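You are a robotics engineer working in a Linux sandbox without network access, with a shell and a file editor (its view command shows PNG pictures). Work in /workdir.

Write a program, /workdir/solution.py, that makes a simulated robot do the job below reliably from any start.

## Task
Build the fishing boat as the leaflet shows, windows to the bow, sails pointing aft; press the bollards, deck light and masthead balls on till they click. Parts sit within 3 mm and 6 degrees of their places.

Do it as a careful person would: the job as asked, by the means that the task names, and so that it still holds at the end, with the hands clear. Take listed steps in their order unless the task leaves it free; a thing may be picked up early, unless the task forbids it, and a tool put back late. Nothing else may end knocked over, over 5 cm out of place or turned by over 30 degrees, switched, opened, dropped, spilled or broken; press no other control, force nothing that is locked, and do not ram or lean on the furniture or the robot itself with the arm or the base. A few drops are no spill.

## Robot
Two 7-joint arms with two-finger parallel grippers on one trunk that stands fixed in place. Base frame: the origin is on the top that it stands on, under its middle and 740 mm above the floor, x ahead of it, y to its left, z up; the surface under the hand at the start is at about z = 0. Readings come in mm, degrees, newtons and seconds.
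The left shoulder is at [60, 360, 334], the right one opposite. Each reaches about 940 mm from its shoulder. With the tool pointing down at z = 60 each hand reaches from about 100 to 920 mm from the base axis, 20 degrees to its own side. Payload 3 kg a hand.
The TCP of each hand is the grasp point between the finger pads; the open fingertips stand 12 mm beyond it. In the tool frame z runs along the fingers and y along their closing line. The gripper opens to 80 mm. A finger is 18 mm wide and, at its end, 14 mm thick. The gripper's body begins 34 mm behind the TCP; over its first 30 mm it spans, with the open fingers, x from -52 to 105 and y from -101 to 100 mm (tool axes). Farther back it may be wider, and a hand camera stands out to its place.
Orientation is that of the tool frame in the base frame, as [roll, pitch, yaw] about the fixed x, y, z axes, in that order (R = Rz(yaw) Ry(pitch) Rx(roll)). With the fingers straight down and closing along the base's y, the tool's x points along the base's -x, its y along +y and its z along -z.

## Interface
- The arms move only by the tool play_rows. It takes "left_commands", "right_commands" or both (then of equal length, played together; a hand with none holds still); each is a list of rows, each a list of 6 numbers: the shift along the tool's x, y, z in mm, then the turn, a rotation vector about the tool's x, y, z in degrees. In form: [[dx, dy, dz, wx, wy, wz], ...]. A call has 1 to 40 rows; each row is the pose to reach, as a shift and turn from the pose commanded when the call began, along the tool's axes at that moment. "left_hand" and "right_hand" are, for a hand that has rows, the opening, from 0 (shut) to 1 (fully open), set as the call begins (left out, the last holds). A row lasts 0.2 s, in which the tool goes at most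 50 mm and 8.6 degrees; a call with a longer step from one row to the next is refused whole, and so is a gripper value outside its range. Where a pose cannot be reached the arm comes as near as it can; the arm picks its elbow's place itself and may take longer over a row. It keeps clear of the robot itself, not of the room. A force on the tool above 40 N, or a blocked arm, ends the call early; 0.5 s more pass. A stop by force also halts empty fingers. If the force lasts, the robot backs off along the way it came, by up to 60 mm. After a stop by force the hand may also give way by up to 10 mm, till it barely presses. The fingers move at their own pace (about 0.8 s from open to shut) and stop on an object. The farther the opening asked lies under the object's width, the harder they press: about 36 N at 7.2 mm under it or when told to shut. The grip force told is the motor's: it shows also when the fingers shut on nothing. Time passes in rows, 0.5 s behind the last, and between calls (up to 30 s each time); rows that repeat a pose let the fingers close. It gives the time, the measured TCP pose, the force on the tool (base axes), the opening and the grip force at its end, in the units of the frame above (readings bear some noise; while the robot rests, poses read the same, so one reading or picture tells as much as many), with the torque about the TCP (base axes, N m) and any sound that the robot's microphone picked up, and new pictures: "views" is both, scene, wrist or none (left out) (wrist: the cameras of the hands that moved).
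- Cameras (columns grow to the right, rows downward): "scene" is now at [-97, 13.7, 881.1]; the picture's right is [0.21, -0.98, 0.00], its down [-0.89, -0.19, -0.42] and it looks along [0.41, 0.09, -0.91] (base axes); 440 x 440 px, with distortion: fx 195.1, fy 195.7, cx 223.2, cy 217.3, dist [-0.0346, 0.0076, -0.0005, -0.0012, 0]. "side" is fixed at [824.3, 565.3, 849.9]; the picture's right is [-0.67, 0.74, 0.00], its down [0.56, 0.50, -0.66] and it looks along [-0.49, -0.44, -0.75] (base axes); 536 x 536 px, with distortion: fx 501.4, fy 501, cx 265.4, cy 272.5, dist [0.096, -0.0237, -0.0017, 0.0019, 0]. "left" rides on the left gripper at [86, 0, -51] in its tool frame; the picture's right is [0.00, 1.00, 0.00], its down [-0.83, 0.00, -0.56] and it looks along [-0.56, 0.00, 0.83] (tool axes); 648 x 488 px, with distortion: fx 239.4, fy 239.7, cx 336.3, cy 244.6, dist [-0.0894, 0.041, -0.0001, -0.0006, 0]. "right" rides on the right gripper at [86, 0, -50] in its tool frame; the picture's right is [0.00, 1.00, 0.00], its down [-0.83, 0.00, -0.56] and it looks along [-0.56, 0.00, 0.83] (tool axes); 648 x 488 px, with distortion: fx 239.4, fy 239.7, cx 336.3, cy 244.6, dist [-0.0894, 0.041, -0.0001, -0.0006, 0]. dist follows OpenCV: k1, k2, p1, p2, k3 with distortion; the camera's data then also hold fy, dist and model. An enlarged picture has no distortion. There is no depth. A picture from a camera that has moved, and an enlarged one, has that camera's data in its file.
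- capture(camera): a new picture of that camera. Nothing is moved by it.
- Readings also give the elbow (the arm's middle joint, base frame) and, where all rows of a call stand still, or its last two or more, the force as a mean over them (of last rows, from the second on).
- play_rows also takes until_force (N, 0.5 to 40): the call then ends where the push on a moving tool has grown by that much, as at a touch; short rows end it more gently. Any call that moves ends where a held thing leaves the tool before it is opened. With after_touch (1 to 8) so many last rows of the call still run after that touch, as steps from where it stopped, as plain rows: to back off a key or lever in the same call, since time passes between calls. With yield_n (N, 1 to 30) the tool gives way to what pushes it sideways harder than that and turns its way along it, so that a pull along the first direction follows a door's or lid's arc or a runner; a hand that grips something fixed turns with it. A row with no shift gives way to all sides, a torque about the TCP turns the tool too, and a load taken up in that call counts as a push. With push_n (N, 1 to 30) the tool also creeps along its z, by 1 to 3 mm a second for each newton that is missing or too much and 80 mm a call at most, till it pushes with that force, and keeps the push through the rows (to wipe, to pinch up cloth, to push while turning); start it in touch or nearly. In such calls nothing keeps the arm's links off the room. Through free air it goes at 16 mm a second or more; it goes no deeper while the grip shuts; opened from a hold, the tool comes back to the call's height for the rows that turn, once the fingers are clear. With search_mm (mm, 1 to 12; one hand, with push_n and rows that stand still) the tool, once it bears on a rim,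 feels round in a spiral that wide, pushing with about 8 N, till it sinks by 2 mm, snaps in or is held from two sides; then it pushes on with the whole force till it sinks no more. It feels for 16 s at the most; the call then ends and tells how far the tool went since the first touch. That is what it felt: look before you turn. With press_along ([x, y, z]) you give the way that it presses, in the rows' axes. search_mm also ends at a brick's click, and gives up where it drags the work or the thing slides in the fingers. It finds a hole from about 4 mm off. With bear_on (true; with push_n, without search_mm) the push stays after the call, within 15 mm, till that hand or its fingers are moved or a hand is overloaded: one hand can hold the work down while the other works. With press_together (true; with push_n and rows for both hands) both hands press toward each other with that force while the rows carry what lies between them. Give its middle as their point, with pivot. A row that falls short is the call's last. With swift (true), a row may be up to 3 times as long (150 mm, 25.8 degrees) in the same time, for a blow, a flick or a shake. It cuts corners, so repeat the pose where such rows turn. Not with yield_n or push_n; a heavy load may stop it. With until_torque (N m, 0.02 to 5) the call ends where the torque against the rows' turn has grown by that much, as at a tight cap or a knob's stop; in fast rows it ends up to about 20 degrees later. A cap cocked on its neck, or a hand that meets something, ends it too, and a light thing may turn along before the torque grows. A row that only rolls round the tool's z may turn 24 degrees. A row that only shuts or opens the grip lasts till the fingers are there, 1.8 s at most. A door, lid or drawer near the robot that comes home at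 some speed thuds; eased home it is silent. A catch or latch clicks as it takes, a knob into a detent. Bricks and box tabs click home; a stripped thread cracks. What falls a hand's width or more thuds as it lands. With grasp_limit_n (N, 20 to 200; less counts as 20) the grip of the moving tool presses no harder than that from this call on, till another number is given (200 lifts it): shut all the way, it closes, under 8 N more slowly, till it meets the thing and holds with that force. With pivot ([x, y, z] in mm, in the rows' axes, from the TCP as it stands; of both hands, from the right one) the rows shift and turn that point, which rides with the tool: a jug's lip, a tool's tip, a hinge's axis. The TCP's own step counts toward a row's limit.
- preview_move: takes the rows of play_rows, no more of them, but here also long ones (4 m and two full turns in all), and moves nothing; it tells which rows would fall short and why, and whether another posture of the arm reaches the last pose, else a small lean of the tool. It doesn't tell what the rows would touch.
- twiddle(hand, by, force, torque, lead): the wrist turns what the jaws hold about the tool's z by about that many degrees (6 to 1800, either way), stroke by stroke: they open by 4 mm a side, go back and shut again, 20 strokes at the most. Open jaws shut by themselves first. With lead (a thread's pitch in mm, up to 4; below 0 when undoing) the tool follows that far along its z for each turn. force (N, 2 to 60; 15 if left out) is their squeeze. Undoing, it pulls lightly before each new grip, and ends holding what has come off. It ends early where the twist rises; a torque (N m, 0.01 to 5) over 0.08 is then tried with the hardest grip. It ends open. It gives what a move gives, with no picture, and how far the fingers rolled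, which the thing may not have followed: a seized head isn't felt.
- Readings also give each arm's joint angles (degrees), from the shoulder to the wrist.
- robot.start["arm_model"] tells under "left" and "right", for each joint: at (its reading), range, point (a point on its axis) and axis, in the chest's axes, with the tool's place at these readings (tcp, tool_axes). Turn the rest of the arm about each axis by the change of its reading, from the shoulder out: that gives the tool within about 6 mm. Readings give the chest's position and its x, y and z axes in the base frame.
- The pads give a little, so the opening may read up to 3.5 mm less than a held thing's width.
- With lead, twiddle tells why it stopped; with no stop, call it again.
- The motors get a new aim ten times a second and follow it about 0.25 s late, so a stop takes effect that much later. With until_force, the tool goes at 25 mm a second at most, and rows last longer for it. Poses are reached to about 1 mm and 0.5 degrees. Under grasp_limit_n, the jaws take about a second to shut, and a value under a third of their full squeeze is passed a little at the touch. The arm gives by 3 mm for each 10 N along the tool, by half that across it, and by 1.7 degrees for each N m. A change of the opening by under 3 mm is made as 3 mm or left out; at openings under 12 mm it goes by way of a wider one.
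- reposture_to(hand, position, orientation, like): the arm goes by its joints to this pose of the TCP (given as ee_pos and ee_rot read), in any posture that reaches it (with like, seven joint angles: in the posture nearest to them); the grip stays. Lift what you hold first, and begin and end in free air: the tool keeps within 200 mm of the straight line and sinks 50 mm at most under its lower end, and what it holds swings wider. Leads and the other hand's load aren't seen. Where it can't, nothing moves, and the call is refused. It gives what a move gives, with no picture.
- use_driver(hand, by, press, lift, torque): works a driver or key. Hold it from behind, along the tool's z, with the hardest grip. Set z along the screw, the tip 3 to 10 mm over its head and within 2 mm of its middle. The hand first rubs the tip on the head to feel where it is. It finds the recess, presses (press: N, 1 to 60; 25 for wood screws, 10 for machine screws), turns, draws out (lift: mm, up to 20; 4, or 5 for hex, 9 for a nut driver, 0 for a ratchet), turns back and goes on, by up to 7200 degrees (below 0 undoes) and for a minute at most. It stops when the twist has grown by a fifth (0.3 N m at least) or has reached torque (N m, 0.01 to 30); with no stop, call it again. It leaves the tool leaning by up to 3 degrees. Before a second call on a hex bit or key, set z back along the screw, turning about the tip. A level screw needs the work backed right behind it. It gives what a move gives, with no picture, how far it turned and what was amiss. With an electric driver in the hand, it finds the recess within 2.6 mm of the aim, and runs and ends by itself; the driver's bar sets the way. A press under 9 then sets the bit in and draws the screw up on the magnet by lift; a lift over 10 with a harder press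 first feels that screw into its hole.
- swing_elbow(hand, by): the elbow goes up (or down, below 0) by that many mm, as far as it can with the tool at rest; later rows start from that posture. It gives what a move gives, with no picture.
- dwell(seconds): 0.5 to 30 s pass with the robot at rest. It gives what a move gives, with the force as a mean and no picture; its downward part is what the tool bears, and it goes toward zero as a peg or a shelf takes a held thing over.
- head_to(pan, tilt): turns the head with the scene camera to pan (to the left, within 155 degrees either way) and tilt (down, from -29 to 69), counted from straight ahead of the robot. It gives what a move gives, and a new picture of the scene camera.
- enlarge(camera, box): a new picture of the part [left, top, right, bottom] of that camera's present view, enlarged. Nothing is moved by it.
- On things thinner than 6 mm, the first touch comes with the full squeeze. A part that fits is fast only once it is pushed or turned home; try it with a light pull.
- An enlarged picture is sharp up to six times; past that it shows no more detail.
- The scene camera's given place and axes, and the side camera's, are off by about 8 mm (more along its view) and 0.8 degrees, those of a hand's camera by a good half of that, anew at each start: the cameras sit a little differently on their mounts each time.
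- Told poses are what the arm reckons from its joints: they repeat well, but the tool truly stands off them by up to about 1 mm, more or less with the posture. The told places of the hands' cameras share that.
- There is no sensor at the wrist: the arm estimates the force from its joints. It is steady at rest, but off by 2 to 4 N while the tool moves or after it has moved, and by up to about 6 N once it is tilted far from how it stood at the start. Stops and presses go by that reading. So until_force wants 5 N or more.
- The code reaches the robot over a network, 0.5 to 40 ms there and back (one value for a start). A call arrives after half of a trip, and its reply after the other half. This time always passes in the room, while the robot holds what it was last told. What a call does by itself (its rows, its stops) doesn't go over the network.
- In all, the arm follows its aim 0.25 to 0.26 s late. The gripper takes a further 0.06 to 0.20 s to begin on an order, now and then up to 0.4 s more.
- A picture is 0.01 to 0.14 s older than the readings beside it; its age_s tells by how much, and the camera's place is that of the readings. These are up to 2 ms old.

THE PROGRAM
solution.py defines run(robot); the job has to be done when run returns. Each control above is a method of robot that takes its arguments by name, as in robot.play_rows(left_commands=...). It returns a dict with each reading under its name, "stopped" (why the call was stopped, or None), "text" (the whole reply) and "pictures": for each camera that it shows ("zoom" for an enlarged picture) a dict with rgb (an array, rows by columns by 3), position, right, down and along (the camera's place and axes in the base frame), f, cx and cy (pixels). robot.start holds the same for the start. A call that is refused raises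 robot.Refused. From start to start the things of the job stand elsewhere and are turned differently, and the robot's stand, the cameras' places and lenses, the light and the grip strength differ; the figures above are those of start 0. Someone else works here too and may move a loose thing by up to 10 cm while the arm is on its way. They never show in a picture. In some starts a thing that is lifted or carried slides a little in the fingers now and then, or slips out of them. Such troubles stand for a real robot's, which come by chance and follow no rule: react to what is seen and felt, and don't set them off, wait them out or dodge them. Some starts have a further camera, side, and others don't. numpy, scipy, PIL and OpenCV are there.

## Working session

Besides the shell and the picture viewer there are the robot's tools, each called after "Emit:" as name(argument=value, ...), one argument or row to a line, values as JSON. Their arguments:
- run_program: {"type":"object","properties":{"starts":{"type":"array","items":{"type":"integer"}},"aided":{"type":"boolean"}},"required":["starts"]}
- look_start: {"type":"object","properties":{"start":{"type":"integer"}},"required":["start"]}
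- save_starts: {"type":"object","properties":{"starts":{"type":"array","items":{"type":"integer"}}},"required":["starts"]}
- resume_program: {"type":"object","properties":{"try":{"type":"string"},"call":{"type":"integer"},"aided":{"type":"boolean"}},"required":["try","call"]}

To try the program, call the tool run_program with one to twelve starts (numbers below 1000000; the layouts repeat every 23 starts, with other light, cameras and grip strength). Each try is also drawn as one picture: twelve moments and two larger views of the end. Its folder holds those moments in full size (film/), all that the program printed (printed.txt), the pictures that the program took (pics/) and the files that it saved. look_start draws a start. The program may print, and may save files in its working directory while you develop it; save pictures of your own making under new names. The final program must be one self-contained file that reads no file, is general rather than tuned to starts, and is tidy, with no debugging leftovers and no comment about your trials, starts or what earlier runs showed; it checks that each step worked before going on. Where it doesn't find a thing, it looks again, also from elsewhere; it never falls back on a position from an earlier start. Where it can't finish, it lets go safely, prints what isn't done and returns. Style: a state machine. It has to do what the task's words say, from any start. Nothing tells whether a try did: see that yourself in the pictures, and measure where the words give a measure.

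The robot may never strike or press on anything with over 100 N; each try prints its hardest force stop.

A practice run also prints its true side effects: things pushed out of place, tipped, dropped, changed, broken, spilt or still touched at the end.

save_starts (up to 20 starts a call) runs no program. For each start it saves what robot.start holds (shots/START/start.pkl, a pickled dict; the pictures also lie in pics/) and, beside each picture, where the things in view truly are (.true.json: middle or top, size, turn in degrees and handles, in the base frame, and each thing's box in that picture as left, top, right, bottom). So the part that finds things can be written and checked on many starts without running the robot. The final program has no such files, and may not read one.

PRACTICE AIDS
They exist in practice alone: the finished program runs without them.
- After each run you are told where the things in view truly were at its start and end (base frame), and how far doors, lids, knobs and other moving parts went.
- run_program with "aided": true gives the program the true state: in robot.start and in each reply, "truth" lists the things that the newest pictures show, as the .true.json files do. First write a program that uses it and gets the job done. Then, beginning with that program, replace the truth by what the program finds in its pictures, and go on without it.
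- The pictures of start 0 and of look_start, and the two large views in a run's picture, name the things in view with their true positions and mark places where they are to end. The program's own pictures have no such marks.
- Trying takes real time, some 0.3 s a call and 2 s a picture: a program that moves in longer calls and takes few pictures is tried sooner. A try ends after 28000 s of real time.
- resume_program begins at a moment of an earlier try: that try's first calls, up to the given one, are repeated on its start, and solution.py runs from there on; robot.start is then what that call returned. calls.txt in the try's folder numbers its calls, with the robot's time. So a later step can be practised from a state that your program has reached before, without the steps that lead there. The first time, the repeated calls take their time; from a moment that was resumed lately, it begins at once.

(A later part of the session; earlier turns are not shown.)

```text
[46]   next_target: [250. 430.   0.] missing ['red side lamp', 'aft masthead ball'] 0.0s
[46]   find_route: left 1 legs to [  0. -45.   0. 105.   0. 120. -45.] tcp [274. 360. 672.] 0.0s
[48]   find_route: right 1 legs to [ 75.  45.  -0.  61.  -1.  77. -25.] tcp [262. 365. 261.] 0.0s
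[51]   track: hull True (281.72 98.78 0.00 | yaw -87.1 lean 0.0) 0.1s
[51]   track: rack True (395.29 431.95 0.00 | yaw -92.2 lean 0.0) 0.1s
[52]   identify: [ 16.9 502.7  12. ] r51 STRANGER 0.1s
[53]   examine: fore masthead ball (546.85 514.87 -0.00 | yaw 0.0 lean 0.0) cover 0.91 share 0.57 0.0s
[53]   ringed: 0.98 0.0s
[53]   identify: [543.3 511.2  12. ] r15  0.1s
[54]   examine: red side lamp (264.32 484.72 -0.00 | yaw -0.0 lean 0.0) cover 0.85 share 0.74 0.0s
[54]   ringed: 0.98 0.0s
[54]   identify: [264.1 481.7  12. ] r12  0.1s
[54] == search winch drum t=53
[54] == plan winch drum t=53
      winch drum (413.42 92.26 -0.00 | yaw 0.0 lean 0.0)
      port bollard (392.20 56.07 -0.00 | yaw 0.0 lean 0.0)
      starboard bollard (419.70 -290.61 0.00 | yaw 0.0 lean 0.0)
      orange fish load (392.60 -54.73 -0.00 | yaw 21.0 lean 0.0)
      teal fish load (246.00 -155.60 -0.00 | yaw 142.0 lean 0.0)
      deckhouse (139.83 -190.59 0.00 | yaw 68.8 lean 0.0)
      smokestack (505.10 -255.14 -0.00 | yaw 0.0 lean 0.0)
      wheelhouse (260.07 -379.04 -0.00 | yaw -7.0 lean 0.0)
      cabin roof (147.89 -36.80 -0.00 | yaw 167.8 lean 0.0)
      deck light (240.86 -234.89 8.00 | yaw 76.5 lean 90.0)
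      red side lamp (264.32 484.72 -0.00 | yaw -0.0 lean 0.0)
      green side lamp (289.50 373.00 0.00 | yaw 0.0 lean 0.0)
      fore mast (427.39 355.66 12.00 | yaw -92.2 lean 0.0)
      aft mast (433.15 505.55 12.00 | yaw -92.2 lean 0.0)
      mast collar (216.63 333.64 -0.00 | yaw -0.0 lean 0.0)
      orange sail (357.44 358.35 12.00 | yaw -92.2 lean 0.0)
      white sail (361.85 473.26 12.00 | yaw -92.2 lean 0.0)
      fore masthead ball (519.74 378.50 -0.00 | yaw 0.0 lean 0.0)
      aft masthead ball (546.85 514.87 -0.00 | yaw 0.0 lean 0.0)
      table [ -95.  -605.6  755.   594.4] clutter [(array([  62., -568.,    0.]), array([ 258., -492.,  110.]))]
[54] END sim 53 real 97 cpu 10

start 3: the program ran to its end; ended at 42 s after 44 calls; force stops 0; side effects: none; picture: runs/010_start3/film.png
truly, at the start (base frame, mm): boat hull middle [288.0, 55.0, 68.0], turned -90.0 degrees; deckhouse middle [217.0, -316.0, 13.0], turned 109.0 degrees; wheelhouse middle [456.0, -49.0, 16.0], turned 26.0 degrees; cabin roof middle [95.0, -175.0, 8.0], turned -119.0 degrees; red side lamp middle [429.0, 352.0, 9.0], turned 16.0 degrees; green side lamp middle [176.0, 403.0, 9.0], turned -78.0 degrees; smokestack middle [450.0, -247.0, 23.0], turned 58.0 degrees; teal fish load middle [429.0, -143.0, 12.0], turned -3.0 degrees; orange fish load middle [408.0, 70.0, 12.0], turned 96.0 degrees; winch drum middle [278.0, -207.0, 11.0], turned -127.0 degrees; mast middle [363.0, 430.0, 82.0], turned -66.0 degrees; orange sail middle [284.0, 434.0, 54.0], turned -66.0 degrees; mast middle [301.0, 567.0, 82.0], turned -66.0 degrees; white sail middle [242.0, 528.0, 48.0], turned -66.0 degrees; mast collar middle [491.0, 255.0, 8.0], turned -74.0 degrees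; deck light middle [81.0, 43.0, 8.0], turned -80.0 degrees
truly, at the end (base frame, mm): boat hull middle [288.0, 55.0, 68.0], turned -90.0 degrees; deckhouse middle [217.0, -316.0, 13.0], turned 109.0 degrees; wheelhouse middle [456.0, -49.0, 16.0], turned 26.0 degrees; cabin roof middle [95.0, -175.0, 8.0], turned -119.0 degrees; red side lamp middle [429.0, 352.0, 9.0], turned 16.0 degrees; green side lamp middle [176.0, 403.0, 9.0], turned -78.0 degrees; smokestack middle [450.0, -247.0, 23.0], turned 58.0 degrees; teal fish load middle [429.0, -143.0, 12.0], turned -3.0 degrees; orange fish load middle [408.0, 70.0, 12.0], turned 96.0 degrees; winch drum middle [278.0, -207.0, 11.0], turned -127.0 degrees; mast middle [363.0, 430.0, 82.0], turned -66.0 degrees; orange sail middle [284.0, 434.0, 54.0], turned -66.0 degrees; mast middle [301.0, 567.0, 82.0], turned -66.0 degrees; white sail middle [242.0, 528.0, 48.0], turned -66.0 degrees; mast collar middle [491.0, 255.0, 8.0], turned -74.0 degrees; deck light middle [81.0, 43.0, 8.0], turned -80.0 degrees
ight (481.58 254.37 8.00 | yaw -29.5 lean 90.0) cover 0.67 share 0.48 0.2s
[39]   examine: mast collar (492.16 254.05 -0.00 | yaw -0.0 lean 0.0) cover 0.92 share 0.74 0.0s
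[39]   ringed: 0.98 0.0s
[39]   identify: [490.4 250.9  12. ] r18  0.3s
[40]   examine: red side lamp (430.69 351.85 0.00 | yaw 0.0 lean 0.0) cover 0.89 share 0.76 0.0s
[40]   ringed: 0.98 0.0s
[40]   identify: [429.9 347.1  12. ] r18  0.2s
[41]   examine: fore masthead ball (437.13 191.21 -0.00 | yaw 0.0 lean 0.0) cover 0.91 share 0.88 0.0s
[41]   ringed: 0.98 0.0s
[41]   identify: [434.8 187.5  12. ] r14  0.1s
[42]   examine: port bollard (251.93 321.37 -0.00 | yaw 0.0 lean 0.0) cover 0.81 share 0.98 0.0s
[42]   ringed: 0.97 0.0s
[42]   identify: [253.5 316.6  12. ] r12  0.1s
[43]   examine: fore masthead ball (461.99 402.69 -0.00 | yaw -0.0 lean 0.0) cover 0.94 share 0.95 0.0s
[43]   ringed: 0.98 0.0s
[43]   identify: [457.9 387.   12. ] r10  0.1s
[44]   examine: winch drum (174.38 398.09 0.00 | yaw -0.0 lean 0.0) cover 0.36 share 0.16 0.1s
[44]   examine: green side lamp (177.64 401.89 0.00 | yaw 0.0 lean 0.0) cover 0.79 share 0.85 0.0s
[44]   ringed: 0.98 0.0s
[44]   identify: [183.8 384.2  12. ] r5  0.2s
[44] == search winch drum t=39
[44] == plan winch drum t=39
      winch drum (277.11 -208.37 0.00 | yaw -0.0 lean 0.0)
      port bollard (396.65 115.94 0.00 | yaw -0.0 lean 0.0)
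      starboard bollard (251.93 321.37 -0.00 | yaw 0.0 lean 0.0)
      orange fish load (408.47 68.54 -0.00 | yaw 95.3 lean 0.0)
      teal fish load (428.81 -144.52 -0.00 | yaw 176.4 lean 0.0)
      deckhouse (215.48 -316.95 0.00 | yaw 108.9 lean 0.0)
      smokestack (450.14 -249.41 -0.00 | yaw 0.0 lean 0.0)
      wheelhouse (455.61 -50.01 -0.00 | yaw 26.1 lean 0.0)
      cabin roof (94.06 -175.24 -0.00 | yaw 60.9 lean 0.0)
      deck light (80.93 53.35 8.00 | yaw -98.1 lean 90.0)
      red side lamp (430.69 351.85 0.00 | yaw 0.0 lean 0.0)
      green side lamp (177.64 401.89 0.00 | yaw 0.0 lean 0.0)
      fore mast (365.37 426.41 12.00 | yaw -65.9 lean 0.0)
      aft mast (304.08 563.32 12.00 | yaw -65.9 lean 0.0)
      mast collar (492.16 254.05 -0.00 | yaw -0.0 lean 0.0)
      orange sail (301.48 397.81 12.00 | yaw -65.9 lean 0.0)
      white sail (254.49 502.77 12.00 | yaw -65.9 lean 0.0)
      fore masthead ball (437.13 191.21 -0.00 | yaw 0.0 lean 0.0)
      aft masthead ball (461.99 402.69 -0.00 | yaw -0.0 lean 0.0)
      table [ -77.4 -594.5  772.6  605.5] clutter []
[44] END sim 39 real 77 cpu 9

start 4: the program ran to its end; ended at 60 s after 57 calls; force stops 0; side effects: none; picture: runs/010_start4/film.png
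truly, at the start (base frame, mm): boat hull middle [223.0, 17.0, 68.0], turned -103.0 degrees; deckhouse middle [260.0, -296.0, 13.0], turned -148.0 degrees; wheelhouse middle [18.0, -147.0, 16.0], turned -131.0 degrees; cabin roof middle [421.0, -184.0, 8.0], turned -1.0 degrees; red side lamp middle [169.0, 243.0, 9.0], turned -1.0 degrees; green side lamp middle [288.0, 237.0, 9.0], turned 96.0 degrees; smokestack middle [374.0, -10.0, 23.0], turned 39.0 degrees; teal fish load middle [250.0, -388.0, 12.0], turned 104.0 degrees; orange fish load middle [494.0, -175.0, 12.0], turned 157.0 degrees; winch drum middle [398.0, -259.0, 11.0], turned -18.0 degrees; mast middle [448.0, 264.0, 82.0], turned -94.0 degrees; orange sail middle [380.0, 304.0, 54.0], turned -94.0 degrees; mast middle [458.0, 413.0, 82.0], turned -94.0 degrees; white sail middle [388.0, 408.0, 48.0], turned -94.0 degrees; mast collar middle [236.0, 397.0, 8.0], turned -71.0 degrees; deck light middle [166.0, -383.0, 8.0], turned -143.0 degrees
truly, at the end (base frame, mm): boat hull middle [223.0, 17.0, 68.0], turned -103.0 degrees; deckhouse middle [260.0, -296.0, 13.0], turned -148.0 degrees; wheelhouse middle [18.0, -147.0, 16.0], turned -131.0 degrees; cabin roof middle [421.0, -184.0, 8.0], turned -1.0 degrees; red side lamp middle [169.0, 243.0, 9.0], turned -1.0 degrees; smokestack middle [374.0, -10.0, 23.0], turned 39.0 degrees; teal fish load middle [250.0, -388.0, 12.0], turned 104.0 degrees; orange fish load middle [494.0, -175.0, 12.0], turned 157.0 degrees; winch drum middle [398.0, -259.0, 11.0], turned -18.0 degrees; mast middle [448.0, 264.0, 82.0], turned -94.0 degrees; orange sail middle [380.0, 304.0, 54.0], turned -94.0 degrees; mast middle [458.0, 413.0, 82.0], turned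 -94.0 degrees; white sail middle [388.0, 408.0, 48.0], turned -94.0 degrees; mast collar middle [236.0, 397.0, 8.0], turned -71.0 degrees; deck light middle [166.0, -383.0, 8.0], turned -143.0 degrees; bollard middle [406.0, 30.0, 9.0], turned 0.0 degrees
.00 | yaw 1.5 lean 0.0) 0.1s
[54]   examine: port bollard (278.74 -287.86 0.00 | yaw -0.0 lean 0.0) cover 0.28 share 0.10 0.0s
[54]   examine: deckhouse (259.93 -296.61 0.00 | yaw 31.9 lean 0.0) cover 0.85 share 0.96 0.1s
[54]   examine: smokestack (293.95 -285.80 -0.00 | yaw -0.0 lean 0.0) cover 0.44 share 0.08 0.0s
[54]   ringed: 0.98 0.0s
[54]   identify: [ 260.1 -299.4   12. ] r53  0.3s
[55]   examine: teal fish load (250.85 -388.96 -0.00 | yaw 103.8 lean 0.0) cover 0.87 share 0.61 0.1s
[55]   examine: smokestack (253.56 -379.02 0.00 | yaw -0.0 lean 0.0) cover 0.32 share 0.18 0.0s
[55]   ringed: 0.98 0.0s
[55]   identify: [ 250.6 -391.    12. ] r29  0.2s
[56]   examine: deckhouse (682.49 -533.85 -0.00 | yaw 150.8 lean 0.0) cover 0.42 share 0.25 0.1s
[56]   examine: smokestack (656.36 -528.63 -0.00 | yaw -0.0 lean 0.0) cover 0.32 share 0.34 0.0s
[56]   identify: [ 654.5 -520.1   12. ] r26 STRANGER 0.3s
[57]   examine: deck light (175.61 -379.22 8.00 | yaw -153.9 lean 90.0) cover 0.87 share 0.58 0.1s
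[57]   examine: mast collar (168.12 -382.64 -0.00 | yaw 0.0 lean 0.0) cover 0.73 share 0.25 0.0s
[57]   ringed: 0.98 0.0s
[57]   identify: [ 167.7 -381.4   12. ] r12  0.3s
[57] == search winch drum t=59
[57] == plan winch drum t=59
      winch drum (398.25 -258.22 0.00 | yaw -0.0 lean 0.0)
      port bollard (360.51 -51.85 0.00 | yaw -0.0 lean 0.0)
      starboard bollard (405.69 30.71 0.00 | yaw 0.0 lean 0.0)
      orange fish load (494.53 -174.68 0.00 | yaw 154.9 lean 0.0)
      teal fish load (250.85 -388.96 -0.00 | yaw 103.8 lean 0.0)
      deckhouse (259.93 -296.61 0.00 | yaw 31.9 lean 0.0)
      smokestack (374.51 -9.61 -0.00 | yaw 0.0 lean 0.0)
      wheelhouse (19.91 -146.33 -0.00 | yaw -130.2 lean 0.0)
      cabin roof (421.27 -182.79 -0.00 | yaw -0.8 lean 0.0)
      deck light (175.61 -379.22 8.00 | yaw -153.9 lean 90.0)
      red side lamp (166.67 244.11 -0.00 | yaw 0.0 lean 0.0)
      green side lamp (287.73 237.03 -0.00 | yaw 0.0 lean 0.0)
      fore mast (445.84 264.08 12.00 | yaw -93.6 lean 0.0)
      aft mast (455.39 413.77 12.00 | yaw -93.6 lean 0.0)
      mast collar (235.59 397.47 0.00 | yaw -0.0 lean 0.0)
      orange sail (375.99 268.53 12.00 | yaw -93.6 lean 0.0)
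      white sail (383.30 383.30 12.00 | yaw -93.6 lean 0.0)
      fore masthead ball (424.53 -336.26 -0.00 | yaw 0.0 lean 0.0)
      aft masthead ball (396.40 201.39 -0.00 | yaw -0.0 lean 0.0)
      table [-113.  -598.6  737.   599.4] clutter []
[57] END sim 59 real 102 cpu 10

start 5: the program ran to its end; ended at 247 s after 189 calls; force stops 0; side effects: none; picture: runs/010_start5/film.png
truly, at the start (base frame, mm): boat hull middle [304.0, 110.0, 68.0], turned -93.0 degrees; deckhouse middle [130.0, -29.0, 13.0], turned -3.0 degrees; wheelhouse middle [405.0, -197.0, 16.0], turned -21.0 degrees; cabin roof middle [419.0, -394.0, 8.0], turned 33.0 degrees; red side lamp middle [644.0, 331.0, 9.0], turned 0.0 degrees; green side lamp middle [198.0, 187.0, 9.0], turned -30.0 degrees; smokestack middle [506.0, -307.0, 23.0], turned 29.0 degrees; teal fish load middle [420.0, 49.0, 12.0], turned -123.0 degrees; orange fish load middle [131.0, -169.0, 12.0], turned 93.0 degrees; winch drum middle [148.0, 84.0, 11.0], turned 167.0 degrees; mast middle [363.0, 383.0, 82.0], turned -94.0 degrees; orange sail middle [295.0, 424.0, 54.0], turned -94.0 degrees; mast middle [373.0, 533.0, 82.0], turned -94.0 degrees; white sail middle [303.0, 528.0, 48.0], turned -94.0 degrees; mast collar middle [521.0, 353.0, 8.0], turned 143.0 degrees; deck light middle [270.0, -122.0, 8.0], turned 99.0 degrees
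truly, at the end (base frame, mm): boat hull middle [304.0, 110.0, 68.0], turned -93.0 degrees; deckhouse middle [130.0, -29.0, 13.0], turned -3.0 degrees; wheelhouse middle [405.0, -197.0, 16.0], turned -21.0 degrees; cabin roof middle [419.0, -394.0, 8.0], turned 33.0 degrees; red side lamp middle [644.0, 331.0, 9.0], turned 0.0 degrees; green side lamp middle [198.0, 187.0, 9.0], turned -30.0 degrees; smokestack middle [506.0, -307.0, 23.0], turned 29.0 degrees; teal fish load middle [420.0, 49.0, 12.0], turned -123.0 degrees; orange fish load middle [131.0, -169.0, 12.0], turned 93.0 degrees; winch drum middle [148.0, 84.0, 11.0], turned 167.0 degrees; mast middle [363.0, 383.0, 82.0], turned -94.0 degrees; orange sail middle [295.0, 424.0, 54.0], turned -94.0 degrees; mast middle [373.0, 533.0, 82.0], turned -94.0 degrees; white sail middle [303.0, 528.0, 48.0], turned -94.0 degrees; mast collar middle [521.0, 353.0, 8.0], turned 143.0 degrees; deck light middle [270.0, -122.0, 8.0], turned 99.0 degrees
] 0.0s
[167]   track: hull True (304.27 110.90 0.00 | yaw -92.9 lean 0.0) 0.1s
[167]   track: rack True (336.90 446.19 -0.00 | yaw -93.6 lean 0.0) 0.0s
[167]   track: leaflet True (535.03 107.42 -0.00 | yaw -1.8 lean 0.0) 0.0s
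[167] == search winch drum t=213
[167]   next_target: [520.  70.   0.] missing ['aft masthead ball'] 0.0s
[167]   find_route: right 1 legs to [  33.   10.   10.  121.   -5.   31. -173.] tcp [517.  68. 269.] 0.0s
[170]   track: hull True (304.27 110.90 0.00 | yaw -92.9 lean 0.0) 0.1s
[170]   track: rack True (333.02 461.97 -0.00 | yaw -94.2 lean 0.0) 0.1s
[170]   track: leaflet True (519.57 94.40 -0.00 | yaw -1.8 lean 0.0) 0.0s
[171]   examine: deckhouse (655.89 -370.60 -0.00 | yaw 102.6 lean 0.0) cover 0.41 share 0.24 0.1s
[171]   examine: smokestack (639.35 -334.64 -0.00 | yaw -0.0 lean 0.0) cover 0.47 share 0.33 0.0s
[171]   examine: fore masthead ball (674.70 -398.71 -0.00 | yaw 0.0 lean 0.0) cover 0.54 share 0.20 0.0s
[171]   identify: [ 649.2 -360.5   12. ] r57 STRANGER 0.5s
[171] == search winch drum t=218
[171]   next_target: [ 330. -590.    0.] missing ['aft masthead ball'] 0.0s
[171]   find_route: right 1 legs to [-34. -23.   1. 151. -16.  64. -45.] tcp [ 333. -589.  269.] 0.0s
[174] == search winch drum t=224
[174]   next_target: [ 120. -590.    0.] missing ['aft masthead ball'] 0.0s
[174]   find_route: right 1 legs to [-77. -42.   0. 163.   1.  76.   3.] tcp [ 121. -593.  269.] 0.0s
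[176] == search winch drum t=227
[176]   next_target: [ 730. -590.    0.] missing ['aft masthead ball'] 0.0s
[176]   find_route: right 1 legs to [-22.  24.   0.  96.  -2.  63. -41.] tcp [ 668. -613.  261.] 0.0s
[179] == search winch drum t=232
[179]   next_target: [730. 560.   0.] missing ['aft masthead ball'] 0.0s
[179]   find_route: right 1 legs to [  0. -45.   0. 105.   0. 120. -45.] tcp [ 274. -360.  672.] 0.0s
[181]   find_route: left 1 legs to [  2.   8. -13. 127.  -7.  35.  35.] tcp [629. 475. 235.] 0.0s
[184] == search winch drum t=240
[184]   next_target: [ 490. -590.    0.] missing ['aft masthead ball'] 0.0s
[184]   find_route: left 1 legs to [  0. -45.   0. 105.   0. 120. -45.] tcp [274. 360. 672.] 0.0s
[186]   find_route: right 1 legs to [-24.   2.   0. 125. -13.  68. -37.] tcp [ 493. -589.  269.] 0.0s
[189] == search winch drum t=246
[189]   next_target: None missing ['aft masthead ball'] 0.0s
[189] BLOCKED a part is nowhere to be seen
a part is nowhere to be seen
[189] == recover winch drum t=246
[189] END sim 246 real 354 cpu 31

start 6: the program ran to its end; ended at 107 s after 97 calls; force stops 0; side effects: none; picture: runs/010_start6/film.png
truly, at the start (base frame, mm): boat hull middle [287.0, 90.0, 68.0], turned -90.0 degrees; deckhouse middle [254.0, -197.0, 13.0], turned 1.0 degrees; wheelhouse middle [412.0, -202.0, 16.0], turned 171.0 degrees; cabin roof middle [46.0, -187.0, 8.0], turned -123.0 degrees; red side lamp middle [456.0, 266.0, 9.0], turned 133.0 degrees; green side lamp middle [190.0, 363.0, 9.0], turned 37.0 degrees; smokestack middle [461.0, -358.0, 23.0], turned -77.0 degrees; teal fish load middle [151.0, -91.0, 12.0], turned -122.0 degrees; orange fish load middle [479.0, -227.0, 12.0], turned -25.0 degrees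; winch drum middle [161.0, 6.0, 11.0], turned 101.0 degrees; mast middle [442.0, 375.0, 82.0], turned -97.0 degrees; orange sail middle [377.0, 419.0, 54.0], turned -97.0 degrees; mast middle [460.0, 524.0, 82.0], turned -97.0 degrees; white sail middle [390.0, 522.0, 48.0], turned -97.0 degrees; mast collar middle [298.0, 448.0, 8.0], turned 40.0 degrees; deck light middle [259.0, -399.0, 8.0], turned -132.0 degrees
truly, at the end (base frame, mm): boat hull middle [287.0, 90.0, 68.0], turned -90.0 degrees; deckhouse middle [254.0, -197.0, 13.0], turned 1.0 degrees; wheelhouse middle [412.0, -202.0, 16.0], turned 171.0 degrees; cabin roof middle [46.0, -187.0, 8.0], turned -123.0 degrees; red side lamp middle [456.0, 266.0, 9.0], turned 133.0 degrees; green side lamp middle [190.0, 363.0, 9.0], turned 37.0 degrees; smokestack middle [461.0, -358.0, 23.0], turned -77.0 degrees; teal fish load middle [151.0, -91.0, 12.0], turned -122.0 degrees; orange fish load middle [479.0, -227.0, 12.0], turned -25.0 degrees; winch drum middle [161.0, 6.0, 11.0], turned 101.0 degrees; mast middle [442.0, 375.0, 82.0], turned -97.0 degrees; orange sail middle [377.0, 419.0, 54.0], turned -97.0 degrees; mast middle [460.0, 524.0, 82.0], turned -97.0 degrees; white sail middle [390.0, 522.0, 48.0], turned -97.0 degrees; mast collar middle [298.0, 448.0, 8.0], turned 40.0 degrees; deck light middle [259.0, -399.0, 8.0], turned -132.0 degrees
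hare 0.49 0.1s
[95]   examine: mast collar (664.22 -426.42 0.00 | yaw -0.0 lean 0.0) cover 0.58 share 0.32 0.0s
[95]   ringed: 0.02 0.0s
[95]   identify: [ 667.2 -408.8   12. ] r68 STRANGER 0.6s
[96]   examine: deckhouse (254.20 -196.44 -0.00 | yaw 1.2 lean 0.0) cover 0.81 share 0.87 0.1s
[96]   examine: smokestack (292.18 -184.40 0.00 | yaw 0.0 lean 0.0) cover 0.38 share 0.08 0.0s
[96]   ringed: 0.97 0.0s
[96]   identify: [ 250.2 -192.6   12. ] r65  0.3s
[97]   examine: port bollard (648.53 -312.58 -0.00 | yaw 0.0 lean 0.0) cover 0.36 share 0.14 0.0s
[97]   examine: deckhouse (653.89 -281.80 0.00 | yaw 172.3 lean 0.0) cover 0.46 share 0.17 0.1s
[97]   examine: smokestack (651.08 -264.95 -0.00 | yaw 0.0 lean 0.0) cover 0.39 share 0.12 0.0s
[97]   examine: mast collar (647.45 -310.69 0.00 | yaw -0.0 lean 0.0) cover 0.34 share 0.19 0.0s
[97]   examine: fore masthead ball (647.53 -294.83 -0.00 | yaw 0.0 lean 0.0) cover 0.36 share 0.30 0.0s
[97]   identify: [ 656.2 -291.3   12. ] r52 STRANGER 0.4s
[97] == search winch drum t=105
[97] == plan winch drum t=105
      winch drum (161.54 5.79 0.00 | yaw -0.0 lean 0.0)
      port bollard (154.89 63.70 -0.00 | yaw -0.0 lean 0.0)
      starboard bollard (397.30 124.74 0.00 | yaw -0.0 lean 0.0)
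      orange fish load (479.11 -226.65 0.00 | yaw 159.2 lean 0.0)
      teal fish load (150.68 -91.93 -0.00 | yaw 58.3 lean 0.0)
      deckhouse (254.20 -196.44 -0.00 | yaw 1.2 lean 0.0)
      smokestack (460.53 -358.35 0.00 | yaw 0.0 lean 0.0)
      wheelhouse (411.80 -201.91 -0.00 | yaw 171.6 lean 0.0)
      cabin roof (45.77 -186.46 -0.00 | yaw 56.9 lean 0.0)
      deck light (267.47 -392.82 8.00 | yaw -146.0 lean 90.0)
      red side lamp (454.70 266.43 -0.00 | yaw 0.0 lean 0.0)
      green side lamp (188.13 365.43 -0.00 | yaw 0.0 lean 0.0)
      fore mast (443.87 372.15 12.00 | yaw -96.8 lean 0.0)
      aft mast (461.76 521.08 12.00 | yaw -96.8 lean 0.0)
      mast collar (297.40 447.70 0.00 | yaw 0.0 lean 0.0)
      orange sail (374.37 380.50 12.00 | yaw -96.8 lean 0.0)
      white sail (388.08 494.68 12.00 | yaw -96.8 lean 0.0)
      fore masthead ball (197.63 182.60 -0.00 | yaw 0.0 lean 0.0)
      aft masthead ball (414.70 206.84 -0.00 | yaw 0.0 lean 0.0)
      table [ -93.7 -593.3  758.3  606.7] clutter [(array([ -18., -578.,    0.]), array([ 748., -502.,  110.])), (array([ 632., -338.,    0.]), array([ 678., -292.,   69.])), (array([ 642., -448.,    0.]), array([ 708., -372.,  110.]))]
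[97] END sim 105 real 182 cpu 20

start 7: the program ran to its end; ended at 49 s after 52 calls; force stops 0; side effects: none; picture: runs/010_start7/film.png
truly, at the start (base frame, mm): boat hull middle [285.0, 40.0, 68.0], turned -90.0 degrees; deckhouse middle [150.0, -214.0, 13.0], turned 20.0 degrees; wheelhouse middle [97.0, -18.0, 16.0], turned 168.0 degrees; cabin roof middle [283.0, -199.0, 8.0], turned 127.0 degrees; red side lamp middle [172.0, 104.0, 9.0], turned 11.0 degrees; green side lamp middle [156.0, 272.0, 9.0], turned -146.0 degrees; smokestack middle [379.0, -442.0, 23.0], turned -139.0 degrees; teal fish load middle [463.0, -261.0, 12.0], turned -27.0 degrees; orange fish load middle [345.0, -301.0, 12.0], turned 32.0 degrees; winch drum middle [287.0, -291.0, 11.0], turned -14.0 degrees; mast middle [316.0, 334.0, 82.0], turned -104.0 degrees; orange sail middle [257.0, 386.0, 54.0], turned -104.0 degrees; mast middle [352.0, 480.0, 82.0], turned -104.0 degrees; white sail middle [282.0, 487.0, 48.0], turned -104.0 degrees; mast collar middle [534.0, 451.0, 8.0], turned 110.0 degrees; deck light middle [412.0, -13.0, 8.0], turned 101.0 degrees
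truly, at the end (base frame, mm): boat hull middle [285.0, 40.0, 68.0], turned -90.0 degrees; deckhouse middle [150.0, -214.0, 13.0], turned 20.0 degrees; wheelhouse middle [97.0, -18.0, 16.0], turned 168.0 degrees; cabin roof middle [283.0, -199.0, 8.0], turned 127.0 degrees; red side lamp middle [172.0, 104.0, 9.0], turned 11.0 degrees; green side lamp middle [156.0, 272.0, 9.0], turned -146.0 degrees; smokestack middle [379.0, -442.0, 23.0], turned -139.0 degrees; teal fish load middle [463.0, -261.0, 12.0], turned -27.0 degrees; orange fish load middle [345.0, -301.0, 12.0], turned 32.0 degrees; winch drum middle [287.0, -291.0, 11.0], turned -14.0 degrees; mast middle [316.0, 334.0, 82.0], turned -104.0 degrees; orange sail middle [257.0, 386.0, 54.0], turned -104.0 degrees; mast middle [352.0, 480.0, 82.0], turned -104.0 degrees; white sail middle [282.0, 487.0, 48.0], turned -104.0 degrees; mast collar middle [534.0, 451.0, 8.0], turned 110.0 degrees; deck light middle [412.0, -13.0, 8.0], turned 101.0 degrees
entify: [ 380.6 -449.1   12. ] r21  0.2s
[46] == search winch drum t=44
[46]   next_target: [460. 340.   0.] missing ['mast collar', 'aft masthead ball'] 0.0s
[46]   find_route: left 1 legs to [  6. -21.   4. 151. -22.  51. -77.] tcp [459. 337. 269.] 0.0s
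[49]   track: hull True (285.01 39.88 -0.00 | yaw -89.9 lean 0.0) 0.1s
[49]   track: rack True (301.65 414.88 -0.00 | yaw -103.9 lean 0.0) 0.1s
[49]   track: leaflet True (535.72 -17.20 -0.00 | yaw -8.3 lean 0.0) 0.0s
[50]   identify: [715.4 187.3  12. ] r25 STRANGER 0.1s
[51]   examine: port bollard (532.73 449.22 -0.00 | yaw -0.0 lean 0.0) cover 0.40 share 0.48 0.0s
[51]   examine: deck light (527.57 444.69 8.00 | yaw -142.9 lean 90.0) cover 0.48 share 0.40 0.1s
[51]   examine: mast collar (534.96 450.08 0.00 | yaw 0.0 lean 0.0) cover 0.83 share 0.74 0.0s
[51]   ringed: 0.98 0.0s
[51]   identify: [534.8 450.   12. ] r12  0.3s
[52]   examine: fore masthead ball (410.80 459.75 -0.00 | yaw 0.0 lean 0.0) cover 0.88 share 0.84 0.0s
[52]   ringed: 0.98 0.0s
[52]   identify: [411.  459.3  12. ] r10  0.1s
[52] == search winch drum t=48
[52] == plan winch drum t=48
      winch drum (285.82 -291.85 0.00 | yaw -0.0 lean 0.0)
      port bollard (425.19 -69.39 -0.00 | yaw -0.0 lean 0.0)
      starboard bollard (152.13 -10.08 -0.00 | yaw 0.0 lean 0.0)
      orange fish load (344.54 -302.26 0.00 | yaw 31.6 lean 0.0)
      teal fish load (461.87 -262.43 -0.00 | yaw 155.1 lean 0.0)
      deckhouse (148.62 -213.89 0.00 | yaw 20.1 lean 0.0)
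      smokestack (379.30 -442.78 -0.00 | yaw -0.0 lean 0.0)
      wheelhouse (96.52 -18.50 0.00 | yaw 166.8 lean 0.0)
      cabin roof (281.50 -199.40 -0.00 | yaw 127.3 lean 0.0)
      deck light (410.48 -23.69 8.00 | yaw -126.7 lean 90.0)
      red side lamp (169.84 103.35 -0.00 | yaw 0.0 lean 0.0)
      green side lamp (156.48 270.77 -0.00 | yaw 0.0 lean 0.0)
      fore mast (317.60 333.67 12.00 | yaw -103.9 lean 0.0)
      aft mast (353.65 479.27 12.00 | yaw -103.9 lean 0.0)
      mast collar (534.96 450.08 0.00 | yaw 0.0 lean 0.0)
      orange sail (249.65 350.49 12.00 | yaw -103.9 lean 0.0)
      white sail (277.29 462.12 12.00 | yaw -103.9 lean 0.0)
      fore masthead ball (450.77 82.41 0.00 | yaw -0.0 lean 0.0)
      aft masthead ball (410.80 459.75 -0.00 | yaw 0.0 lean 0.0)
      table [-117.2 -604.9  758.8  595.1] clutter [(array([  52., -588.,    0.]), array([ 308., -552.,  110.])), (array([ 622., -368.,    0.]), array([ 688., -312.,   99.]))]
[52] END sim 48 real 98 cpu 10

start 8: the program ran to its end; ended at 53 s after 52 calls; force stops 0; side effects: none; picture: runs/010_start8/film.png
truly, at the start (base frame, mm): boat hull middle [274.0, 70.0, 68.0], turned -87.0 degrees; deckhouse middle [309.0, -411.0, 13.0], turned 129.0 degrees; wheelhouse middle [72.0, -192.0, 16.0], turned 157.0 degrees; cabin roof middle [477.0, -67.0, 8.0], turned -123.0 degrees; red side lamp middle [498.0, 372.0, 9.0], turned 109.0 degrees; green side lamp middle [284.0, 375.0, 9.0], turned -95.0 degrees; smokestack middle [449.0, -243.0, 23.0], turned -73.0 degrees; teal fish load middle [165.0, 25.0, 12.0], turned 133.0 degrees; orange fish load middle [476.0, 117.0, 12.0], turned 156.0 degrees; winch drum middle [311.0, -288.0, 11.0], turned -143.0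 degrees; mast middle [415.0, 360.0, 82.0], turned -90.0 degrees; orange sail middle [345.0, 396.0, 54.0], turned -90.0 degrees; mast middle [415.0, 510.0, 82.0], turned -90.0 degrees; white sail middle [345.0, 500.0, 48.0], turned -90.0 degrees; deck light middle [468.0, -328.0, 8.0], turned 87.0 degrees; bollard middle [377.0, 86.0, 9.0], turned -150.0 degrees
truly, at the end (base frame, mm): boat hull middle [274.0, 70.0, 68.0], turned -87.0 degrees; deckhouse middle [309.0, -411.0, 13.0], turned 129.0 degrees; wheelhouse middle [72.0, -192.0, 16.0], turned 157.0 degrees; cabin roof middle [477.0, -67.0, 8.0], turned -123.0 degrees; red side lamp middle [498.0, 372.0, 9.0], turned 109.0 degrees; green side lamp middle [284.0, 375.0, 9.0], turned -95.0 degrees; smokestack middle [449.0, -243.0, 23.0], turned -73.0 degrees; teal fish load middle [165.0, 25.0, 12.0], turned 133.0 degrees; orange fish load middle [476.0, 117.0, 12.0], turned 156.0 degrees; winch drum middle [311.0, -288.0, 11.0], turned -143.0 degrees; mast middle [415.0, 360.0, 82.0], turned -90.0 degrees; orange sail middle [345.0, 396.0, 54.0], turned -90.0 degrees; mast middle [415.0, 510.0, 82.0], turned -90.0 degrees; white sail middle [345.0, 500.0, 48.0], turned -90.0 degrees; mast collar middle [77.0, 488.0, 8.0], turned 151.0 degrees; deck light middle [468.0, -328.0, 8.0], turned 87.0 degrees
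legs to [67. 41.  4. 68. 14. 78. 67.] tcp [254. 340. 269.] 0.0s
[48]   track: hull True (274.03 71.47 0.00 | yaw -87.2 lean 0.0) 0.1s
[48]   track: rack True (380.08 435.55 -0.00 | yaw -90.3 lean 0.0) 0.1s
[49]   examine: deck light (72.40 495.12 8.00 | yaw 89.1 lean 90.0) cover 0.82 share 0.30 0.1s
[49]   examine: mast collar (77.15 488.23 0.00 | yaw -0.0 lean 0.0) cover 0.89 share 0.67 0.0s
[49]   ringed: 0.98 0.0s
[49]   identify: [ 78.9 487.3  12. ] r14  0.3s
[50]   examine: fore masthead ball (258.78 471.29 -0.00 | yaw 0.0 lean 0.0) cover 0.90 share 0.80 0.0s
[50]   ringed: 0.98 0.0s
[50]   identify: [257.5 469.1  12. ] r11  0.1s
[51]   examine: winch drum (276.24 374.88 0.00 | yaw -0.0 lean 0.0) cover 0.33 share 0.09 0.1s
[51]   examine: green side lamp (284.08 375.67 -0.00 | yaw -0.0 lean 0.0) cover 0.92 share 0.69 0.0s
[51]   ringed: 0.98 0.0s
[51]   identify: [283.5 376.6  12. ] r8  0.1s
[52]   examine: port bollard (226.96 313.22 -0.00 | yaw -0.0 lean 0.0) cover 0.87 share 0.98 0.0s
[52]   ringed: 0.98 0.0s
[52]   identify: [228.4 314.2  12. ] r6  0.1s
[52] == search winch drum t=52
[52] == plan winch drum t=52
      winch drum (310.81 -288.09 0.00 | yaw 0.0 lean 0.0)
      port bollard (377.55 85.59 0.00 | yaw -0.0 lean 0.0)
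      starboard bollard (226.96 313.22 -0.00 | yaw -0.0 lean 0.0)
      orange fish load (476.21 116.52 -0.00 | yaw 155.9 lean 0.0)
      teal fish load (166.39 25.97 -0.00 | yaw 132.7 lean 0.0)
      deckhouse (308.62 -410.66 -0.00 | yaw 129.3 lean 0.0)
      smokestack (449.33 -244.53 0.00 | yaw 0.0 lean 0.0)
      wheelhouse (71.66 -191.82 -0.00 | yaw 156.5 lean 0.0)
      cabin roof (476.86 -67.56 -0.00 | yaw 56.9 lean 0.0)
      deck light (464.64 -336.77 8.00 | yaw 73.2 lean 90.0)
      red side lamp (497.37 373.40 0.00 | yaw 0.0 lean 0.0)
      green side lamp (284.08 375.67 -0.00 | yaw -0.0 lean 0.0)
      fore mast (414.73 360.39 12.00 | yaw -90.3 lean 0.0)
      aft mast (415.44 510.38 12.00 | yaw -90.3 lean 0.0)
      mast collar (77.15 488.23 0.00 | yaw -0.0 lean 0.0)
      orange sail (344.73 360.72 12.00 | yaw -90.3 lean 0.0)
      white sail (345.27 475.72 12.00 | yaw -90.3 lean 0.0)
      fore masthead ball (401.55 174.72 0.00 | yaw -0.0 lean 0.0)
      aft masthead ball (258.78 471.29 -0.00 | yaw 0.0 lean 0.0)
      table [-108. -612.  742.  588.] clutter [(array([   2., -598.,    0.]), array([ 298., -492.,  110.])), (array([ 622., -318.,    0.]), array([ 688., -262.,   99.]))]
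[52] END sim 52 real 96 cpu 9

start 9: the program ran to its end; ended at 51 s after 53 calls; force stops 0; side effects: none; picture: runs/010_start9/film.png
truly, at the start (base frame, mm): boat hull middle [272.0, 96.0, 68.0], turned -88.0 degrees; deckhouse middle [323.0, -319.0, 13.0], turned 134.0 degrees; wheelhouse middle [41.0, -188.0, 16.0], turned -138.0 degrees; cabin roof middle [280.0, -149.0, 8.0], turned 18.0 degrees; red side lamp middle [514.0, 158.0, 9.0], turned -64.0 degrees; green side lamp middle [265.0, 398.0, 9.0], turned -100.0 degrees; smokestack middle [375.0, -156.0, 23.0], turned 108.0 degrees; teal fish load middle [465.0, -163.0, 12.0], turned 118.0 degrees; orange fish load middle [563.0, -292.0, 12.0], turned 23.0 degrees; winch drum middle [144.0, -209.0, 11.0], turned 142.0 degrees; mast middle [415.0, 346.0, 82.0], turned -88.0 degrees; orange sail middle [343.0, 379.0, 54.0], turned -88.0 degrees; mast middle [408.0, 496.0, 82.0], turned -88.0 degrees; white sail middle [339.0, 483.0, 48.0], turned -88.0 degrees; mast collar middle [171.0, 358.0, 8.0], turned -156.0 degrees; deck light middle [465.0, 156.0, 8.0], turned 172.0 degrees
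truly, at the end (base frame, mm): boat hull middle [272.0, 96.0, 68.0], turned -88.0 degrees; deckhouse middle [323.0, -319.0, 13.0], turned 134.0 degrees; wheelhouse middle [41.0, -188.0, 16.0], turned -138.0 degrees; cabin roof middle [280.0, -149.0, 8.0], turned 18.0 degrees; red side lamp middle [514.0, 158.0, 9.0], turned -64.0 degrees; green side lamp middle [265.0, 398.0, 9.0], turned -100.0 degrees; smokestack middle [375.0, -156.0, 23.0], turned 108.0 degrees; teal fish load middle [465.0, -163.0, 12.0], turned 118.0 degrees; orange fish load middle [563.0, -292.0, 12.0], turned 23.0 degrees; winch drum middle [144.0, -209.0, 11.0], turned 142.0 degrees; mast middle [415.0, 346.0, 82.0], turned -88.0 degrees; orange sail middle [343.0, 379.0, 54.0], turned -88.0 degrees; mast middle [408.0, 496.0, 82.0], turned -88.0 degrees; white sail middle [339.0, 483.0, 48.0], turned -88.0 degrees; mast collar middle [171.0, 358.0, 8.0], turned -156.0 degrees; deck light middle [465.0, 156.0, 8.0], turned 172.0 degrees
2   12. ] r52  0.2s
[45]   examine: cabin roof (280.76 -149.55 -0.00 | yaw 17.7 lean 0.0) cover 0.85 share 0.87 0.1s
[45]   examine: red side lamp (303.06 -164.64 0.00 | yaw -0.0 lean 0.0) cover 0.42 share 0.37 0.0s
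[45]   ringed: 0.98 0.0s
[45]   identify: [ 280.7 -150.9   12. ] r37  0.2s
[46]   examine: orange fish load (563.89 -293.01 0.00 | yaw 19.5 lean 0.0) cover 0.89 share 0.34 0.1s
[46]   ringed: 0.98 0.0s
[46]   identify: [ 564.9 -293.1   12. ] r34  0.2s
[46] == search winch drum t=40
[46]   next_target: [240. 370.   0.] missing ['green side lamp'] 0.0s
[46]   find_route: left 1 legs to [  0. -45.   0. 105.   0. 120. -45.] tcp [274. 360. 672.] 0.0s
[48]   find_route: right 1 legs to [68. 41.  5. 68. 16. 71. 87.] tcp [243. 369. 269.] 0.0s
[51]   track: hull True (271.78 97.16 -0.00 | yaw -88.1 lean 0.0) 0.1s
[51]   track: rack True (376.97 419.16 -0.00 | yaw -87.5 lean 0.0) 0.1s
[52]   identify: [611.7 314.   12. ] r9 STRANGER 0.1s
[53]   examine: green side lamp (265.49 397.73 -0.00 | yaw -0.0 lean 0.0) cover 0.88 share 0.71 0.0s
[53]   ringed: 0.98 0.0s
[53]   identify: [264.6 397.7  12. ] r7  0.1s
[53] == search winch drum t=51
[53] == plan winch drum t=51
      winch drum (144.90 -210.40 0.00 | yaw 0.0 lean 0.0)
      port bollard (476.90 22.08 -0.00 | yaw 0.0 lean 0.0)
      starboard bollard (73.71 113.47 -0.00 | yaw -0.0 lean 0.0)
      orange fish load (563.89 -293.01 0.00 | yaw 19.5 lean 0.0)
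      teal fish load (466.51 -163.96 -0.00 | yaw 118.5 lean 0.0)
      deckhouse (323.73 -319.08 -0.00 | yaw 133.6 lean 0.0)
      smokestack (376.03 -157.75 -0.00 | yaw -0.0 lean 0.0)
      wheelhouse (42.29 -188.98 -0.00 | yaw -138.2 lean 0.0)
      cabin roof (280.76 -149.55 -0.00 | yaw 17.7 lean 0.0)
      deck light (474.44 152.56 8.00 | yaw 108.3 lean 90.0)
      red side lamp (515.04 157.49 -0.00 | yaw -0.0 lean 0.0)
      green side lamp (265.49 397.73 -0.00 | yaw -0.0 lean 0.0)
      fore mast (415.26 345.79 12.00 | yaw -87.5 lean 0.0)
      aft mast (408.61 495.64 12.00 | yaw -87.5 lean 0.0)
      mast collar (171.58 357.40 -0.00 | yaw -0.0 lean 0.0)
      orange sail (345.33 342.68 12.00 | yaw -87.5 lean 0.0)
      white sail (340.23 457.57 12.00 | yaw -87.5 lean 0.0)
      fore masthead ball (119.42 157.76 -0.00 | yaw -0.0 lean 0.0)
      aft masthead ball (405.15 240.39 -0.00 | yaw -0.0 lean 0.0)
      table [ -82.7 -594.5  767.3  605.5] clutter [(array([  12., -578.,    0.]), array([ 258., -492.,  110.]))]
[53] END sim 51 real 93 cpu 10

start 10: the program ran to its end; ended at 50 s after 51 calls; force stops 0; side effects: none; picture: runs/010_start10/film.png
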